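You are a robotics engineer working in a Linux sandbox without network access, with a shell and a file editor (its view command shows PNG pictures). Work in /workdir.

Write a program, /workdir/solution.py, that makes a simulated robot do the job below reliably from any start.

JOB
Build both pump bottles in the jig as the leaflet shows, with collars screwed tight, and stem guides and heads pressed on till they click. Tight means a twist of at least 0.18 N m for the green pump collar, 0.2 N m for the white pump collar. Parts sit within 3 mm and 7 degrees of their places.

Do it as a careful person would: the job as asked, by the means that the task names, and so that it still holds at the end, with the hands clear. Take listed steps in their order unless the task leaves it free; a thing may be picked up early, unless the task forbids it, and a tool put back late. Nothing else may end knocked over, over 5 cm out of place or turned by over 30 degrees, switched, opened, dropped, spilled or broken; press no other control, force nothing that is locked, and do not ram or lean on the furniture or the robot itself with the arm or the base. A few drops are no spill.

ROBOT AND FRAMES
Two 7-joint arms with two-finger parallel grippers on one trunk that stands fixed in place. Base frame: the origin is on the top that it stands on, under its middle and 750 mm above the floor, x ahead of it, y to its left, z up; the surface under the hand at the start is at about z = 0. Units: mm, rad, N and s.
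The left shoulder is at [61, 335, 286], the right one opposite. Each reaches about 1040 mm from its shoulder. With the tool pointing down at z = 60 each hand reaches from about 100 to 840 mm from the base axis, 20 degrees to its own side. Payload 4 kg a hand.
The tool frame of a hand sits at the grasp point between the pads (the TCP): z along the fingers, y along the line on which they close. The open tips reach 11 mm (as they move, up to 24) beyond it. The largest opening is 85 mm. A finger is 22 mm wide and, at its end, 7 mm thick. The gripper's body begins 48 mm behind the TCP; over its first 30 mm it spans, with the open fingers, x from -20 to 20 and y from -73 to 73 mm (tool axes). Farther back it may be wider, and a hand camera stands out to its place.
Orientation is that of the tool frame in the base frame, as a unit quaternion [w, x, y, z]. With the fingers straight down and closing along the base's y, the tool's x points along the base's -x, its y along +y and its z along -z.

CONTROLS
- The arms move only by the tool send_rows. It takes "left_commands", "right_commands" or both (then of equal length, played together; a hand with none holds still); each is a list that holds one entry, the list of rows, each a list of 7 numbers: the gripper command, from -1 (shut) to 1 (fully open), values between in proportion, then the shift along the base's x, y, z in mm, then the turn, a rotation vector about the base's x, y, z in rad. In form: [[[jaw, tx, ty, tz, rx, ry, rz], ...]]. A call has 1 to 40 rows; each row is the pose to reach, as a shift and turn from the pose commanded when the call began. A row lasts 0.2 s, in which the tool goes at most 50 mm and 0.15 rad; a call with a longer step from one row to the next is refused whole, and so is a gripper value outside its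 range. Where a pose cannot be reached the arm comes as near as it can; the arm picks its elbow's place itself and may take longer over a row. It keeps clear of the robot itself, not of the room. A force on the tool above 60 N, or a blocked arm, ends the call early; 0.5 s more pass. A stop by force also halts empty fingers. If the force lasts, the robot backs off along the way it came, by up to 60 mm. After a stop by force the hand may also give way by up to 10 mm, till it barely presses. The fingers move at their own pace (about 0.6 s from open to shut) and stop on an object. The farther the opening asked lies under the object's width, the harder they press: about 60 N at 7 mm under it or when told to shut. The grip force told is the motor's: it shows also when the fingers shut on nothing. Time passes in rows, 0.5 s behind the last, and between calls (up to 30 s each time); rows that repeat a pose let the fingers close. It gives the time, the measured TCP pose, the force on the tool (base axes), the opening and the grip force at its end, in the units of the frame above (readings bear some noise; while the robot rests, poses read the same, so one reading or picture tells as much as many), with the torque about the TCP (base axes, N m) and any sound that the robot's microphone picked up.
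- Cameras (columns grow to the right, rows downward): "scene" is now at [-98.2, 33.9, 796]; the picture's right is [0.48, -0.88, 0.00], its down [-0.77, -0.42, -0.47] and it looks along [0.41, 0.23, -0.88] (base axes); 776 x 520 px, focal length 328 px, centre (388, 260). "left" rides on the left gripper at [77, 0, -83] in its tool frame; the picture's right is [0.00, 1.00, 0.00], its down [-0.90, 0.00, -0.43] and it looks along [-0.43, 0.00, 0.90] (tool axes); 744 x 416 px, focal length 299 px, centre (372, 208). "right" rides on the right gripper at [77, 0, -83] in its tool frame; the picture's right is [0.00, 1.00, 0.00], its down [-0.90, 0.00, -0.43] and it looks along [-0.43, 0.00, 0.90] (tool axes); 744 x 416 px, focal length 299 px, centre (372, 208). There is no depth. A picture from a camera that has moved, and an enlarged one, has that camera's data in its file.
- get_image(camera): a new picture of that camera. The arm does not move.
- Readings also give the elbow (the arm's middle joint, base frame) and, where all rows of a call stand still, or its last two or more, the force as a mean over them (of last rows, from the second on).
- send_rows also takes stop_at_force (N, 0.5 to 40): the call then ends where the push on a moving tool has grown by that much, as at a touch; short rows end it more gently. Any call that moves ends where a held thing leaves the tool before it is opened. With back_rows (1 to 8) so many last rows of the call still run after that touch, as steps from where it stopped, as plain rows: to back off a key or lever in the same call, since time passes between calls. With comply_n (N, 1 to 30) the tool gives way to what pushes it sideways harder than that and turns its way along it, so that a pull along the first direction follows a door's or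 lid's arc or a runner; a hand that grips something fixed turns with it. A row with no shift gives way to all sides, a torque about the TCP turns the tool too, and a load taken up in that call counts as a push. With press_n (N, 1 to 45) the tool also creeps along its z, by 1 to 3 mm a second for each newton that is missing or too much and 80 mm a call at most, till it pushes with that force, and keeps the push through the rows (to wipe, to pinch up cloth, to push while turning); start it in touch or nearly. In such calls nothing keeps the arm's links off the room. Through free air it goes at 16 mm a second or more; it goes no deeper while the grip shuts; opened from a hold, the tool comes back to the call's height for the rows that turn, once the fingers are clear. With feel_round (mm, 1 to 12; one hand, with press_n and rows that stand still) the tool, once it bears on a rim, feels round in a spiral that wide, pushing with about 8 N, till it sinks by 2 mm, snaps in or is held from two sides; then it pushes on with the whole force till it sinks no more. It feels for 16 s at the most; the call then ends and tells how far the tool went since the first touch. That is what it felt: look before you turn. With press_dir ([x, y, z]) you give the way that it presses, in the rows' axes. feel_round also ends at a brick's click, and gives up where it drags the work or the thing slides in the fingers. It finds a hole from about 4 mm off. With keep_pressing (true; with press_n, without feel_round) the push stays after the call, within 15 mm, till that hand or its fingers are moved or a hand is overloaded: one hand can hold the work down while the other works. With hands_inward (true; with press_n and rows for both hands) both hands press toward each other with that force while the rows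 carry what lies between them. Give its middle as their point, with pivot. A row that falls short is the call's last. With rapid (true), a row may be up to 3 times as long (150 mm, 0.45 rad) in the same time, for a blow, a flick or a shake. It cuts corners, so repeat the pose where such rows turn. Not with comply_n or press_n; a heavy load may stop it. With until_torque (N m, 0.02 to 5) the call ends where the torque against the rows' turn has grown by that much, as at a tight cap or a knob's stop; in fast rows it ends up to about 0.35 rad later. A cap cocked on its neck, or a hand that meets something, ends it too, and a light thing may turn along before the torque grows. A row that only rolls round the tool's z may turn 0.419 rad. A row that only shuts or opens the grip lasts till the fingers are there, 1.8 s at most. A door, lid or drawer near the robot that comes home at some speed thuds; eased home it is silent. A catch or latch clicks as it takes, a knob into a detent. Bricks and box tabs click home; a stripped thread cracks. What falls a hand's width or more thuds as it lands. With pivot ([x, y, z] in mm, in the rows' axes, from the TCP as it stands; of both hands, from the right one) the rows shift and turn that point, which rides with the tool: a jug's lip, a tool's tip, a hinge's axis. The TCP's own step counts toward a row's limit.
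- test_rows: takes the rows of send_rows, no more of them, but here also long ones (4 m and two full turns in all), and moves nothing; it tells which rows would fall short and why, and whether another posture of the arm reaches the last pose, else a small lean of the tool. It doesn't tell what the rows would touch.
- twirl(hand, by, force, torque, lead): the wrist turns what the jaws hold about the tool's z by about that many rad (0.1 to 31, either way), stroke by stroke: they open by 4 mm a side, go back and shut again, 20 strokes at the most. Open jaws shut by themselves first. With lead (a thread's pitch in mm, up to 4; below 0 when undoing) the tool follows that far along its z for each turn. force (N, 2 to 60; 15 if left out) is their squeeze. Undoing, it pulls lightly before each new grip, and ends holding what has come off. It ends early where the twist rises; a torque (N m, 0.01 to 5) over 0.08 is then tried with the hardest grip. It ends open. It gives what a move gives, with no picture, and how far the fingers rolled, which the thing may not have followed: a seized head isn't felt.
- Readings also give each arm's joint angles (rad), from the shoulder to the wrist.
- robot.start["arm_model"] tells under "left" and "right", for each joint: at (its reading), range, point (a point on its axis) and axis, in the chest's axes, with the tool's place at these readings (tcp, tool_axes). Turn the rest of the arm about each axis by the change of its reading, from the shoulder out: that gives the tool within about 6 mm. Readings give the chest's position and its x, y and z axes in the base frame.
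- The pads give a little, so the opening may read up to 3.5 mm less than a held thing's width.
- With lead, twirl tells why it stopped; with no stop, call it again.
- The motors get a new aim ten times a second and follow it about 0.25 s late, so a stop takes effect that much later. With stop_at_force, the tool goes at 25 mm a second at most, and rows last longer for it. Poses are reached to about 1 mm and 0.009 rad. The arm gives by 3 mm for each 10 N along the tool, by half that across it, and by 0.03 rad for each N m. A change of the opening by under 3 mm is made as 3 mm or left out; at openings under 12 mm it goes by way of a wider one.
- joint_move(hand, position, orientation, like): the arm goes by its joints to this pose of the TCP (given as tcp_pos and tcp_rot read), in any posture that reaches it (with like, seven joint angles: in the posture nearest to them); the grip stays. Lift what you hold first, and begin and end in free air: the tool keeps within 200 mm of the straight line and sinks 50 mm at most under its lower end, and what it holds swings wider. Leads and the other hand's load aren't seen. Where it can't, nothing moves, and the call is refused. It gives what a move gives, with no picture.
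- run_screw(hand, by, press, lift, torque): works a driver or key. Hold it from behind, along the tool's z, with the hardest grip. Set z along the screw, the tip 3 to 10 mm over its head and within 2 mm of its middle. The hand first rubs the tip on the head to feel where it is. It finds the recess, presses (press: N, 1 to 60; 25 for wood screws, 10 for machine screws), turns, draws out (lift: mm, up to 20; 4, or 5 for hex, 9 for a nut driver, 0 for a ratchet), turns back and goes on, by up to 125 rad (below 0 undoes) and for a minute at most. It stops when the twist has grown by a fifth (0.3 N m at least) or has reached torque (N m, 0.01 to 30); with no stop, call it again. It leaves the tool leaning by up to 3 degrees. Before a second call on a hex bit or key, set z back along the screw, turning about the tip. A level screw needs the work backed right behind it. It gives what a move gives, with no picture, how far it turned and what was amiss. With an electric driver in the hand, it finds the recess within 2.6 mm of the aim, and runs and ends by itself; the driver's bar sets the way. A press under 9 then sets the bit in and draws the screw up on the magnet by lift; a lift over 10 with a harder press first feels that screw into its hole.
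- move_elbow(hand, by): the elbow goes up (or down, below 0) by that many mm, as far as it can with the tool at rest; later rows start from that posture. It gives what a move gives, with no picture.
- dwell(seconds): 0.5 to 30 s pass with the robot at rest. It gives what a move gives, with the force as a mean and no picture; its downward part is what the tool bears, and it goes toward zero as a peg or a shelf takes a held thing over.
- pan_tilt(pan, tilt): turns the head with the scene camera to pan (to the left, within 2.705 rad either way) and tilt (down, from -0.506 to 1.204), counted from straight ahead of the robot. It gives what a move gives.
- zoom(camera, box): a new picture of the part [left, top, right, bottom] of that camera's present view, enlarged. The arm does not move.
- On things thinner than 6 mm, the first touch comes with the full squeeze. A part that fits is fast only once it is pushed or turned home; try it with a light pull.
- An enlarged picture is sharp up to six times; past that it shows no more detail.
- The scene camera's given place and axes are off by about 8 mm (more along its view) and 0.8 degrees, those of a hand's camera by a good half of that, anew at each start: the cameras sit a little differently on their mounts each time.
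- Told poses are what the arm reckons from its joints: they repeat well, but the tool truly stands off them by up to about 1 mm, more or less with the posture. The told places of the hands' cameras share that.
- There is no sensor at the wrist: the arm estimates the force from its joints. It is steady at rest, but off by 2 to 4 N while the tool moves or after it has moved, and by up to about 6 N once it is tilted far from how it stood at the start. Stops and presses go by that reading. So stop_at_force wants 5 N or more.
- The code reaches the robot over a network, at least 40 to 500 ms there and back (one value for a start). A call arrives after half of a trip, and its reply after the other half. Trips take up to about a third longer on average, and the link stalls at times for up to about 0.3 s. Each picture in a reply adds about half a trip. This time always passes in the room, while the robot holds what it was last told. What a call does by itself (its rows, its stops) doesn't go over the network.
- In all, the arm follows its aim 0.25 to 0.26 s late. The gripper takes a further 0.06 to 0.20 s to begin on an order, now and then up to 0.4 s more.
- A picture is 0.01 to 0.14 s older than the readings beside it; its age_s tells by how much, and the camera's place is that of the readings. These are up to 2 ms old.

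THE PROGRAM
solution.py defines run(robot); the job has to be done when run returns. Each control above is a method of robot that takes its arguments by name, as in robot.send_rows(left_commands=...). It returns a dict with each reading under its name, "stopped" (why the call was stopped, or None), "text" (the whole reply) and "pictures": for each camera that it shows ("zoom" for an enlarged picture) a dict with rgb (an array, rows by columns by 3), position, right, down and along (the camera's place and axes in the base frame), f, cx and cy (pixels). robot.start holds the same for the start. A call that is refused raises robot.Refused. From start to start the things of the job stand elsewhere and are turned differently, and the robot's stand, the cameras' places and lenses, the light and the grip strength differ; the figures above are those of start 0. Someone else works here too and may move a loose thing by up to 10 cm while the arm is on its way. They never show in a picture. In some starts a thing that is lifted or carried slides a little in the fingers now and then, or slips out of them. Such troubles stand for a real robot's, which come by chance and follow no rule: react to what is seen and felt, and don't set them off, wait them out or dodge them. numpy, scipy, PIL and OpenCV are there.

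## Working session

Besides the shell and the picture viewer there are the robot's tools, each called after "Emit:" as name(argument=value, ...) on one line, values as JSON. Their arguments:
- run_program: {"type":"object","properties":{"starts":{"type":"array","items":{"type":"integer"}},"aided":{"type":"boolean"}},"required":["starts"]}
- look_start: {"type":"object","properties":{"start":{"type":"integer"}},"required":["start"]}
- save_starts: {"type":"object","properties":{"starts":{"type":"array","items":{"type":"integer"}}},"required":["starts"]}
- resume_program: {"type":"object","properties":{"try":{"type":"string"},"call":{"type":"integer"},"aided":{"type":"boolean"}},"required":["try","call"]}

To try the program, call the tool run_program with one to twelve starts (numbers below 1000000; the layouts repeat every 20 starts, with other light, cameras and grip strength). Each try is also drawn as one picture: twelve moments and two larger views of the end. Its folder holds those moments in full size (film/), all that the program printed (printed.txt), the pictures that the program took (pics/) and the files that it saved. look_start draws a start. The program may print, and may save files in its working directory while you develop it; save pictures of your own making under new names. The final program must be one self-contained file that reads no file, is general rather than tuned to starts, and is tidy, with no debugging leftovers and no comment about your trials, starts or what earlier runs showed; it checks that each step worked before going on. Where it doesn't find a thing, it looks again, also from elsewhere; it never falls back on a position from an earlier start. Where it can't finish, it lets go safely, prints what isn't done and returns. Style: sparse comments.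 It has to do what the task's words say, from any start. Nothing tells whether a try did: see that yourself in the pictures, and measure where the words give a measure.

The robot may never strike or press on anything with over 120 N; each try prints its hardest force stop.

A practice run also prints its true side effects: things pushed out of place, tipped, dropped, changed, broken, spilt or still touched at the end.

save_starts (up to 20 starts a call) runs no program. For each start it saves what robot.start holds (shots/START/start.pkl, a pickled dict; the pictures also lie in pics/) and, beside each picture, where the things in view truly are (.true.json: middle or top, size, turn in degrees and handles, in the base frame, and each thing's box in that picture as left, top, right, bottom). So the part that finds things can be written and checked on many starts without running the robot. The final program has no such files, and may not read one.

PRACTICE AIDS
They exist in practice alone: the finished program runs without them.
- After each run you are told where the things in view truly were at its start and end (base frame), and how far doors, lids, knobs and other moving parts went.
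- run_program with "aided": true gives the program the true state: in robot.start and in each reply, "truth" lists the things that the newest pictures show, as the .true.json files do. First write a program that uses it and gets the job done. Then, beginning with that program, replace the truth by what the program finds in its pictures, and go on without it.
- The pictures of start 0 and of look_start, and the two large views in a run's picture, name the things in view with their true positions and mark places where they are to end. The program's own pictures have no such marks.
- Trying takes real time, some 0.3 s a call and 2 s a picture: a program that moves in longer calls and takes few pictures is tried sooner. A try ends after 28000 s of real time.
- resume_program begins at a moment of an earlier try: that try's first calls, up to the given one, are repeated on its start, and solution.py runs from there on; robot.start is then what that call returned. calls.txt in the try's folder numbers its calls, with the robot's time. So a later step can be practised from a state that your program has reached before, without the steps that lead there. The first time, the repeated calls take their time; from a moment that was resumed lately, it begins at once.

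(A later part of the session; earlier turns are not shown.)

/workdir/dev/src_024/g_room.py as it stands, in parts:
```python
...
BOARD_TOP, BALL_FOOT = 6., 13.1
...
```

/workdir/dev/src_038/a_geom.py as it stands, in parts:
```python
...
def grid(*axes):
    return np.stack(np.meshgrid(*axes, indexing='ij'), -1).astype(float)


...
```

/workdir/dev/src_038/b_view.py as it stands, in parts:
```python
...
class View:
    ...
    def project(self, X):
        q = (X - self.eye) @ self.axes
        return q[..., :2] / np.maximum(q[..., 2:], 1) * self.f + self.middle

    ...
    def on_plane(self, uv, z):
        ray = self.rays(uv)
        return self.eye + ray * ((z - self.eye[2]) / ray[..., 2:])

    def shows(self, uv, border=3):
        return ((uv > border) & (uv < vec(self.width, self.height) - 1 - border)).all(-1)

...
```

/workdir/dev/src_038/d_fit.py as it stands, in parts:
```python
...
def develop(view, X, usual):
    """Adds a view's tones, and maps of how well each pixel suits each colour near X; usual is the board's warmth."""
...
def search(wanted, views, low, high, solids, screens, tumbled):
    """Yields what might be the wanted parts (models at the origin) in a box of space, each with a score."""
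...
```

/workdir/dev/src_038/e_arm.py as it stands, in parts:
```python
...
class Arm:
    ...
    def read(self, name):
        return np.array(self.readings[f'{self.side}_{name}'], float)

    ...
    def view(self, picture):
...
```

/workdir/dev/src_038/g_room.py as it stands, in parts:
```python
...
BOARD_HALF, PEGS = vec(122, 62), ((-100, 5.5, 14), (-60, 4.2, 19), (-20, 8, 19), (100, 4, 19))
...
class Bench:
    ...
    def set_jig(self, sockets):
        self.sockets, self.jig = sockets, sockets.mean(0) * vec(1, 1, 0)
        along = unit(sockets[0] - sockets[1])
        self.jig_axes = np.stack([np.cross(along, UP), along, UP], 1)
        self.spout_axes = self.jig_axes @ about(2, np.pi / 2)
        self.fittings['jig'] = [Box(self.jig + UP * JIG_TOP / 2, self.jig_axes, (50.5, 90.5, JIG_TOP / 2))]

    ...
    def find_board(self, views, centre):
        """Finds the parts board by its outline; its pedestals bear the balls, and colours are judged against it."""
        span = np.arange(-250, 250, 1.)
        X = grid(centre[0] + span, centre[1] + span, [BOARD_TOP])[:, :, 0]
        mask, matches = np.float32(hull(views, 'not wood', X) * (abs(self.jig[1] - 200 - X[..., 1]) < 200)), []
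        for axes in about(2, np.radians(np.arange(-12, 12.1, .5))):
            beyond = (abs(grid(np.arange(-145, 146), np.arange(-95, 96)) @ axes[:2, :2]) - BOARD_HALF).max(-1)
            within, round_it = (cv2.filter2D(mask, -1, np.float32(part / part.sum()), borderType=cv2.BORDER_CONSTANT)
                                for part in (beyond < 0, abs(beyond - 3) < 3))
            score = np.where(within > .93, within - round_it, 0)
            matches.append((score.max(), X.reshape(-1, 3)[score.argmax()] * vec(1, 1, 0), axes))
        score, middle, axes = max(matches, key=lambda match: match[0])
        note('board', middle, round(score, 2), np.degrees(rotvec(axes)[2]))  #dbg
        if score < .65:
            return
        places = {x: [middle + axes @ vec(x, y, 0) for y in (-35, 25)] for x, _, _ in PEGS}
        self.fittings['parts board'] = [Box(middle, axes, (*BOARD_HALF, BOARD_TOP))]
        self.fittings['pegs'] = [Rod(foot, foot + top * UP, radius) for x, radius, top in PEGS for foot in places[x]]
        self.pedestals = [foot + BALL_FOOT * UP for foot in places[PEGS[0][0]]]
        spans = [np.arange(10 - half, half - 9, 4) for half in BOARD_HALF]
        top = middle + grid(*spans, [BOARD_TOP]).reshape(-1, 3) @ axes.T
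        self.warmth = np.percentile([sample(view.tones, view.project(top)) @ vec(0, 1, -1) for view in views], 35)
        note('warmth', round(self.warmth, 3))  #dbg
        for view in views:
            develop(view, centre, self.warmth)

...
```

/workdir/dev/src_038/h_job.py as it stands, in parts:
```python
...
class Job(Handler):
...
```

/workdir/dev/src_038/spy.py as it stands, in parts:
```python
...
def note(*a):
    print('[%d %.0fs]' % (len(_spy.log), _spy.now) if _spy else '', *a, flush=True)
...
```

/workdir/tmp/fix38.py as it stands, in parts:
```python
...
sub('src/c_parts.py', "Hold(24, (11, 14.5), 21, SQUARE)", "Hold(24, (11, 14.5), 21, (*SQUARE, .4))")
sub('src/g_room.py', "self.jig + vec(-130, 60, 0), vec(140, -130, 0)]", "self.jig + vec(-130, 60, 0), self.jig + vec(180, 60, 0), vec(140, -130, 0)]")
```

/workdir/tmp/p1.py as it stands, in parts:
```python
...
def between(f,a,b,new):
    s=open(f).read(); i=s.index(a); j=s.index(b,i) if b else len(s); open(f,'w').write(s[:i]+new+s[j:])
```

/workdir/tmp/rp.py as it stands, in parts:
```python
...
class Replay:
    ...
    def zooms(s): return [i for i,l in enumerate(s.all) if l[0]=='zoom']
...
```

View /workdir/tmp/a.png

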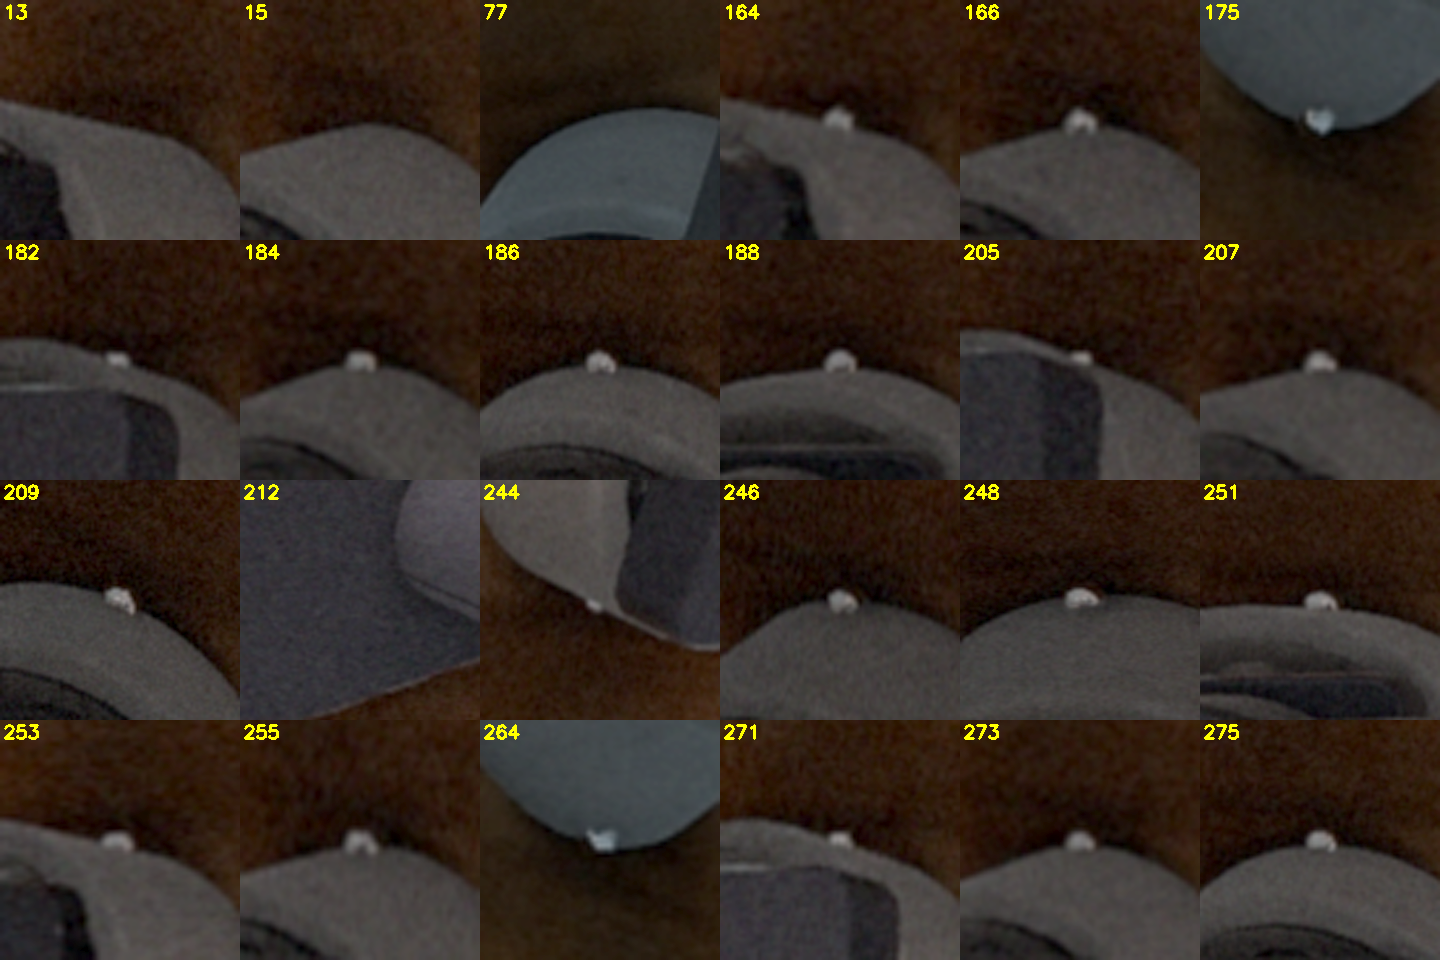

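```bash
cd /workdir; cat tmp/tb.sh; bash tmp/tb.sh 038 | cut -c1-260; echo; for r in 030 036 038; do grep -c "wobbled" runs/${r}_start*/out.txt | cut -d: -f2 | tr '\n' ' '; echo; done; python3 - <<'EOF'
import glob,re,collections
C=collections.Counter(); N=collections.Counter(); S=collections.Counter()
for f in sorted(glob.glob('runs/0[23]*_start*/out.txt')):
    run=f.split('/')[1]
    if run[:3] in ('037',): continue
    kind=None; ev=[]
    for l in open(f):
        m=re.search(r'\] take (?:\w+ )?(bottle|chamber|ball|spring|piston|collar|guide|head)',l)
        if m: kind=m[1]; N[kind]+=1
        if 'left the tool' in l and 'TEXT' in l: C[kind]+=1; ev.append(kind+'@'+l.split()[0][1:])
        if 'in hand True' in l: S[kind]+=1; ev.append('('+kind+')')
    if any('@' in e for e in ev): print(run,ev)
print(N,C,S,sep='\n')
EOF
```

```text
for d in runs/$1_*; do echo "== ${d##*start} $(grep -h 'Stopped' $d/out.txt)"; grep -h "let drop" $d/out.txt; grep -B1 -h TROUBLE $d/out.txt | grep -v "TROUBLE\|^--" | cut -c1-110 | uniq -c; done
== 532 Stopped: the ball cannot be found.
      1 the right hand did not get through (stopped in row 3 (right hand): the held thing left the tool; the commanded
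      1 the ball is not between the fingers
      2 the ball is not where it was
== 533 
      1 the green guide is not between the fingers
== 534 
== 535 
== 536 
      1 the green guide is not between the fingers
== 537 
== 538 
== 539 
== 540 
      1 the right arm finds no free way
== 541 
== 542 
== 543 
      1 the green collar is not between the fingers

0 6 2 5 0 0 0 1 0 1 1 4 
3 17 5 0 0 3 5 2 2 4 2 0 
0 3 5 0 0 1 2 3 1 5 0 0 
024_start106 ['spring@222']
025_start215 ['ball@133']
028_start213 ['guide@676']
028_start214 ['guide@520']
029_start235 ['chamber@384', 'ball@507']
030_start305 ['ball@131']
031_start243 ['head@622']
031_start252 ['(bottle)', 'bottle@69', 'spring@225', 'spring@330']
031_start255 ['ball@161']
031_start259 ['ball@206']
034_start409 ['(bottle)', 'head@548']
035_start402 ['(bottle)', 'ball@177']
035_start414 ['bottle@50', 'bottle@106', '(bottle)', 'ball@266']
035_start415 ['piston@217']
036_start500 ['collar@304']
036_start508 ['spring@225']
036_start510 ['bottle@64', 'ball@180']
038_start532 ['(chamber)', 'ball@147', 'ball@200']
Counter({'ball': 300, 'bottle': 276, 'collar': 275, 'chamber': 272, 'spring': 257, 'guide': 252, 'piston': 219, 'head': 204})
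Counter({'ball': 10, 'spring': 4, 'bottle': 4, 'guide': 2, 'head': 2, 'chamber': 1, 'piston': 1, 'collar': 1})
Counter({'bottle': 16, 'spring': 7, 'collar': 7, 'head': 5, 'guide': 3, 'piston': 3, 'chamber': 3, 'ball': 1})
```

```bash
cd /workdir; python3 - <<'EOF'
import glob,re,collections
C=collections.Counter(); N=collections.Counter(); n=0
for f in sorted(glob.glob('runs/0[23]*_start*/out.txt')):
    run=f.split('/')[1]
    if run[:3] in ('037',): continue
    kind=None; ev=[]; done=False; t0=0; n+=1
    for l in open(f):
        m=re.search(r'\[(\d+) (\d+)s\] take (?:\w+ )?(bottle|chamber|ball|spring|piston|collar|guide|head)',l)
        if m: kind=m[3]; N[kind]+=1; done=False; t0=int(m[1])
        if 'DROP' in l.upper() and 'let drop' not in l: done=True; ev.append('H')
        if (('left the tool' in l and 'TEXT' in l) or 'not between' in l) and not done: C[kind]+=1; ev.append(kind); done=True
    if [e for e in ev if e!='H']: print(run,ev)
print(n,N,C,sep='\n')
EOF
```

```text
024_start106 ['spring']
025_start200 ['spring']
025_start203 ['collar']
025_start208 ['collar']
025_start210 ['spring']
025_start211 ['spring']
025_start212 ['collar']
025_start213 ['spring']
025_start215 ['ball', 'ball', 'ball', 'ball', 'ball', 'ball', 'ball', 'ball']
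028_start210 ['piston', 'guide']
028_start213 ['guide']
028_start214 ['guide', 'guide']
029_start235 ['H', 'head', 'H', 'guide', 'H', 'H', 'H', 'H', 'chamber', 'H', 'ball']
030_start305 ['ball', 'ball', 'ball']
030_start309 ['head']
030_start312 ['collar']
031_start240 ['H', 'ball', 'ball']
031_start243 ['H', 'H', 'H', 'head']
031_start247 ['H', 'H', 'guide', 'H']
031_start249 ['H', 'ball']
031_start252 ['bottle', 'H', 'spring', 'spring']
031_start255 ['H', 'ball', 'ball', 'ball']
031_start259 ['H', 'H', 'ball', 'H', 'H', 'H', 'head']
032_start267 ['H', 'ball', 'H']
032_start269 ['H', 'H', 'collar', 'H']
033_start270 ['piston', 'H']
033_start272 ['H', 'piston', 'H']
033_start275 ['H', 'H', 'guide', 'H']
033_start279 ['H', 'H', 'H', 'head', 'head']
034_start404 ['guide']
034_start406 ['collar']
034_start408 ['collar']
034_start409 ['head']
035_start402 ['ball']
035_start414 ['bottle', 'bottle', 'bottle', 'ball']
035_start415 ['piston']
035_start420 ['collar']
036_start500 ['collar']
036_start508 ['spring', 'collar']
036_start510 ['bottle', 'ball']
038_start532 ['ball', 'ball']
038_start533 ['guide']
038_start536 ['guide']
038_start543 ['collar']
154
Counter({'ball': 300, 'bottle': 276, 'collar': 275, 'chamber': 272, 'spring': 257, 'guide': 252, 'piston': 219, 'head': 204})
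Counter({'ball': 25, 'collar': 11, 'guide': 10, 'spring': 8, 'head': 7, 'bottle': 5, 'piston': 4, 'chamber': 1})
```

```bash
cd /workdir; cat > tmp/sm.sh <<'EOF'
for d in runs/$1_*; do echo "${d##*start} snaps $(grep -c 'heard.*snap' $d/out.txt) twists $(grep -h ' twist \[' $d/out.txt | awk '$NF>0.32{printf "%s ",$NF}') other: $(grep -h 'heard' $d/out.txt | grep -v snap | sed 's/.*heard: //' | cut -c1-12 | sort | uniq -c | tr '\n' ' ' | tr -s ' ') headslant $(grep -h 'take .* head' $d/out.txt | sed 's/.*slant //' | cut -c1-4 | tr '\n' ' ')"; done
EOF
bash tmp/sm.sh 038; grep -n -B12 -A6 "no free way" runs/038_start540/out.txt | cut -c1-170; grep -h "felt\|wobbled" runs/038_start541/out.txt | cut -c1-100 | sed -n 9,32p
```

```text
532 snaps 0 twists  other:  1 thud', 'stop  headslant 0.00 
533 snaps 4 twists 0.35 0.43  other:  headslant 0.00 0.00 
534 snaps 4 twists 0.39 0.4  other:  headslant 0.00 0.00 
535 snaps 4 twists 0.54 0.39  other:  headslant 0.00 0.20 
536 snaps 4 twists 0.33 0.35  other:  headslant 0.00 0.00 
537 snaps 4 twists 0.44 0.38  other:  headslant 0.00 0.00 
538 snaps 4 twists 0.34 0.37  other:  headslant 0.00 0.00 
539 snaps 4 twists 0.38 0.38  other:  headslant 0.00 0.00 
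540 snaps 4 twists 0.52  other:  headslant 0.40 0.00 
541 snaps 4 twists 0.35 0.35  other:  headslant 0.00 0.00 
542 snaps 4 twists 0.42 0.39  other:  headslant 0.00 0.00 
543 snaps 4 twists 0.6 0.49  other:  headslant 0.00 0.00 
122-[397 936s]    in hand False [ 0. -1.  0.] 0.92
123-[397 936s]    sight [-0.4 -0.4  0. ] 0.81 [176.56 204.33] [99]
124-[400 945s]    felt [0. 0.] [0.26 0.33] 121.6 [ 0.3 -1.2  5.7]
125-[407 952s]    check white collar [ 0.3   0.21  2.32 -0.    0.01  0.  ] 0.88 fill 1.0
126-[407 952s] screw plan 4.5 left [-0.21 -0.77  0.61] [-1.43  0.53  0.    2.07  0.32  1.43  0.2 ] [0.04 0.19 0.98] [ 0.97  0.99  1.07  0.98 -0.75  1.73  0.42] 0.59
127-[412 982s]    hold 55.2 22.9 [2.8 0.3 3.5]
128-[414 983s] refused it found no way there; nothing moved
129-[416 987s] refused it found no way there; nothing moved
130-[417 987s] refused it found no way there; nothing moved
131-[419 990s] refused it found no way there; nothing moved
132-[420 990s] refused it found no way there; nothing moved
133-[422 993s] refused it found no way there; nothing moved
134:the right arm finds no free way
135-[422 993s] TROUBLE 
136-[427 1003s] screw plan 3.0 left [ 0.77 -0.21  0.61] [ 0.11  0.77 -0.92  1.96  0.09  1.49 -0.68] [-0.19 -0.04  0.98] [ 1.47  0.6   0.    1.39 -0.21  1.1   1.37] 0.79
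137-[431 1029s]    hold 54.8 25.2 [-1.1  1.3  2. ]
138-[435 1036s]    sight [-0.2 -0.3  0. ] 0.85 [176.36 204.03] [121]
139-[439 1044s]    stroke 0.78 0.78 [ 0.78  3.06 -0.08] 28.8 18.2 [-1.4 -3.6  6.7] False
140-[445 1055s]    stroke 0.78 1.56 [ 0.18  2.86 -4.39] 29.2 18.2 [ 1.5 -0.7  7.2] False
[234 597s]    felt [0. 0.] [0.21 0.06] 113.5 [-1.5 -0.6  3.4]
[255 646s]    felt [0. 0.] [0.33 0.18] 113.4 [-1.1  1.   6.1]
[295 720s]    felt [0. 0.] [0.22 0.38] 129.8 [ 0.8 -0.2  2.6]
[296 723s]    wobbled [ -1.16   0.76 121.19] [-2.  -0.5  8.9]
[418 952s]    felt [0. 0.] [ 0.25 -0.25] 129.8 [ 0.8 -1.7  1.2]
[419 955s]    wobbled [  0.34  -0.23 129.67] [ 1.4 -1.3  5.2]
[422 959s]    felt [-0.13  0.63] [-0.15  0.55] 129.8 [ 2.4 -0.8  1. ]
[423 962s]    wobbled [ -0.18   0.45 129.67] [ 1.6 -0.6  5.8]
[426 966s]    felt [-0.58 -0.64] [ 0.11 -0.98] 129.6 [ 1.6 -0.5  0.8]
[427 969s]    wobbled [  0.43  -0.86 129.57] [ 2.  -0.8  5.5]
[430 973s]    felt [0.52 0.92] [0.7  0.77] 130.8 [ 2.3 -1.6  0.4]
[431 976s]    wobbled [  0.9    0.81 130.47] [ 1.9 -1.7  6.8]
[434 982s]    felt [-0.97 -0.09] [-0.72 -0.54] 121.3 [ 1.8 -1.2  0.5]
[540 1194s]    felt [0. 0.] [ 0.5  -0.19] 135.3 [ 1.2 -1.7  0.9]
[561 1238s]    felt [0. 0.] [ 0.39 -0.57] 134.9 [ 1.3 -0.1  5. ]
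[584 1287s]    felt [0. 0.] [0.32 0.2 ] 165.0 [ 3.  -1.5  4.8]
[608 1330s]    felt [0. 0.] [ 0.61 -0.17] 165.9 [ 1.6 -1.3  3.9]
```

```bash
cd /workdir; grep -n " twist \[" runs/038_start540/out.txt | cut -c1-100; cat > tmp/fix39.py <<'EOF'
from tmp.p1 import sub
sub('src/g_room.py','''        if score < .65:
            return
        places = {''','''        corners = middle + grid(*np.outer(BOARD_HALF + 8, [-1, 1]), [BOARD_TOP]).reshape(-1, 3) @ axes.T
        whole = (sum(view.shows(view.project(corners)) for view in views) > 1).all()
        note('   whole', whole, abs(corners - centre).max(0))  #dbg
        if score < .65 or (self.pedestals and not (whole and abs(corners - centre)[:, :2].max() < span[-1])):
            return
        places = {''')
EOF
python3 -m tmp.fix39; cat > tmp/fb.py <<'EOF'
from tmp.rp import *
import tmp.rp as m
for run in sys.argv[1:]:
    r=Replay(run); z=r.zooms(); txt=open(r.dir+'/out.txt').read()
    j=Job(r); r.view(z[0]); j.set_jig(r.sockets)
    for call,old in re.findall(r'\[(\d+) \d+s\] board (.*)',txt):
        if float(old.split(']')[1].split()[0])<.6: continue
        ids=[i for i in z if i<int(call)][-4:]
        V=[r.view(i) for i in ids]
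        c=np.mean([v.on_plane(v.middle,15) for v in V],0)
        V=[develop(v,c,j.warmth) for v in V]
        m.note=lambda *a: print(call,c.round(),*a) if a[0] in('board','   whole') else None
        j.find_board(V,c)
    print(run,j.pedestals)
EOF
python3 -m tmp.fb 038_start532 2>&1 | cut -c1-150
```

```text
113:[363 877s]    twist [0.19 0.32] 0.19
115:[368 884s]    twist [0.42 0.27] 0.27
117:[373 892s]    twist [0.27 0.49] 0.27
119:[378 899s]    twist [0.53 0.52] 0.52
153:[510 1166s]    twist [0.3  0.31] 0.3
156:[521 1184s]    twist [0.23 0.22] 0.22
158:[526 1191s]    twist [0.34 0.11] 0.11
160:[531 1198s]    twist [0.35 0.32] 0.32
20 [253. -28.  15.] board [251.64  58.59   0.  ] 0.92 0.0
20 [253. -28.  15.]    whole True [131. 157.   9.]
171 [248. -54.  15.] board [252.5   59.65   0.  ] 0.91 0.0
171 [248. -54.  15.]    whole True [135. 184.   9.]
189 [108. -50.  15.] board [236.05  59.55   0.  ] 0.87 0.0
189 [108. -50.  15.]    whole True [258. 180.   9.]
213 [180. -23.  15.] board [252.09  58.67   0.  ] 0.9 0.0
213 [180. -23.  15.]    whole True [202. 152.   9.]
252 [193.  41.  15.] board [251.56  59.36   0.  ] 0.92 0.0
252 [193.  41.  15.]    whole True [189.  88.   9.]
260 [247. -53.  15.] board [252.08  59.5    0.  ] 0.91 0.0
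260 [247. -53.  15.]    whole True [135. 183.   9.]
278 [108. -50.  15.] board [236.42  58.85   0.  ] 0.86 0.0
278 [108. -50.  15.]    whole True [258. 179.   9.]
314 [197.   1.  15.] board [252.1  59.4   0. ] 0.93 0.0
314 [197.   1.  15.]    whole True [185. 128.   9.]
322 [247. -54.  15.] board [251.98  58.72   0.  ] 0.92 0.0
322 [247. -54.  15.]    whole True [135. 183.   9.]
340 [109. -51.  15.] board [237.43  59.4    0.  ] 0.87 0.0
340 [109. -51.  15.]    whole True [258. 180.   9.]
348 [382.   7.  15.] board [252.65  59.18   0.  ] 0.92 0.0
348 [382.   7.  15.]    whole True [259. 122.   9.]
038_start532 [array([151.98,  23.72,  13.1 ]), array([151.98,  83.72,  13.1 ])]
```

```bash
cd /workdir; cat > tmp/fix39.py <<'EOF'
from tmp.p1 import sub, between
between('src/g_room.py','        whole = (sum(','        places = {','''        shown = sum(view.shows(view.project(corners)) for view in views).min() > 1
        cut_off = not shown or abs(corners - centre).max() > span[-1]
        note('   whole', not cut_off)  #dbg
        if score < .65 or (cut_off and self.pedestals):
            return
''')
EOF
python3 -m tmp.fix39; sed -n '/def find_board/,/def find_rack/p' src/g_room.py; python3 -m tmp.fb 038_start532 2>&1 | cut -c1-100 | tail -9; rm -rf dev/src_039; cp -r src dev/src_039; sh mk.sh dev
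```

```text
    def find_board(self, views, centre):
        """Finds the parts board by its outline; its pedestals bear the balls, and colours are judged against it."""
        span = np.arange(-250, 250, 1.)
        X = grid(centre[0] + span, centre[1] + span, [BOARD_TOP])[:, :, 0]
        mask, matches = np.float32(hull(views, 'not wood', X) * (abs(self.jig[1] - 200 - X[..., 1]) < 200)), []
        for axes in about(2, np.radians(np.arange(-12, 12.1, .5))):
            beyond = (abs(grid(np.arange(-145, 146), np.arange(-95, 96)) @ axes[:2, :2]) - BOARD_HALF).max(-1)
            within, round_it = (cv2.filter2D(mask, -1, np.float32(part / part.sum()), borderType=cv2.BORDER_CONSTANT)
                                for part in (beyond < 0, abs(beyond - 3) < 3))
            score = np.where(within > .93, within - round_it, 0)
            matches.append((score.max(), X.reshape(-1, 3)[score.argmax()] * vec(1, 1, 0), axes))
        score, middle, axes = max(matches, key=lambda match: match[0])
        note('board', middle, round(score, 2), np.degrees(rotvec(axes)[2]))  #dbg
        corners = middle + grid(*np.outer(BOARD_HALF + 8, [-1, 1]), [BOARD_TOP]).reshape(-1, 3) @ axes.T
        shown = sum(view.shows(view.project(corners)) for view in views).min() > 1
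        cut_off = not shown or abs(corners - centre).max() > span[-1]
        note('   whole', not cut_off)  #dbg
        if score < .65 or (cut_off and self.pedestals):
            return
        places = {x: [middle + axes @ vec(x, y, 0) for y in (-35, 25)] for x, _, _ in PEGS}
        self.fittings['parts board'] = [Box(middle, axes, (*BOARD_HALF, BOARD_TOP))]
        self.fittings['pegs'] = [Rod(foot, foot + top * UP, radius) for x, radius, top in PEGS for foot in places[x]]
        self.pedestals = [foot + BALL_FOOT * UP for foot in places[PEGS[0][0]]]
        spans = [np.arange(10 - half, half - 9, 4) for half in BOARD_HALF]
        top = middle + grid(*spans, [BOARD_TOP]).reshape(-1, 3) @ axes.T
        self.warmth = np.percentile([sample(view.tones, view.project(top)) @ vec(0, 1, -1) for view in views], 35)
        note('warmth', round(self.warmth, 3))  #dbg
        for view in views:
            develop(view, centre, self.warmth)

    def find_rack(self):
314 [197.   1.  15.] board [252.1  59.4   0. ] 0.93 0.0
314 [197.   1.  15.]    whole True
322 [247. -54.  15.] board [251.98  58.72   0.  ] 0.92 0.0
322 [247. -54.  15.]    whole True
340 [109. -51.  15.] board [237.43  59.4    0.  ] 0.87 0.0
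340 [109. -51.  15.]    whole False
348 [382.   7.  15.] board [252.65  59.18   0.  ] 0.92 0.0
348 [382.   7.  15.]    whole False
038_start532 [array([151.98,  23.72,  13.1 ]), array([151.98,  83.72,  13.1 ])]
2482 lines
```

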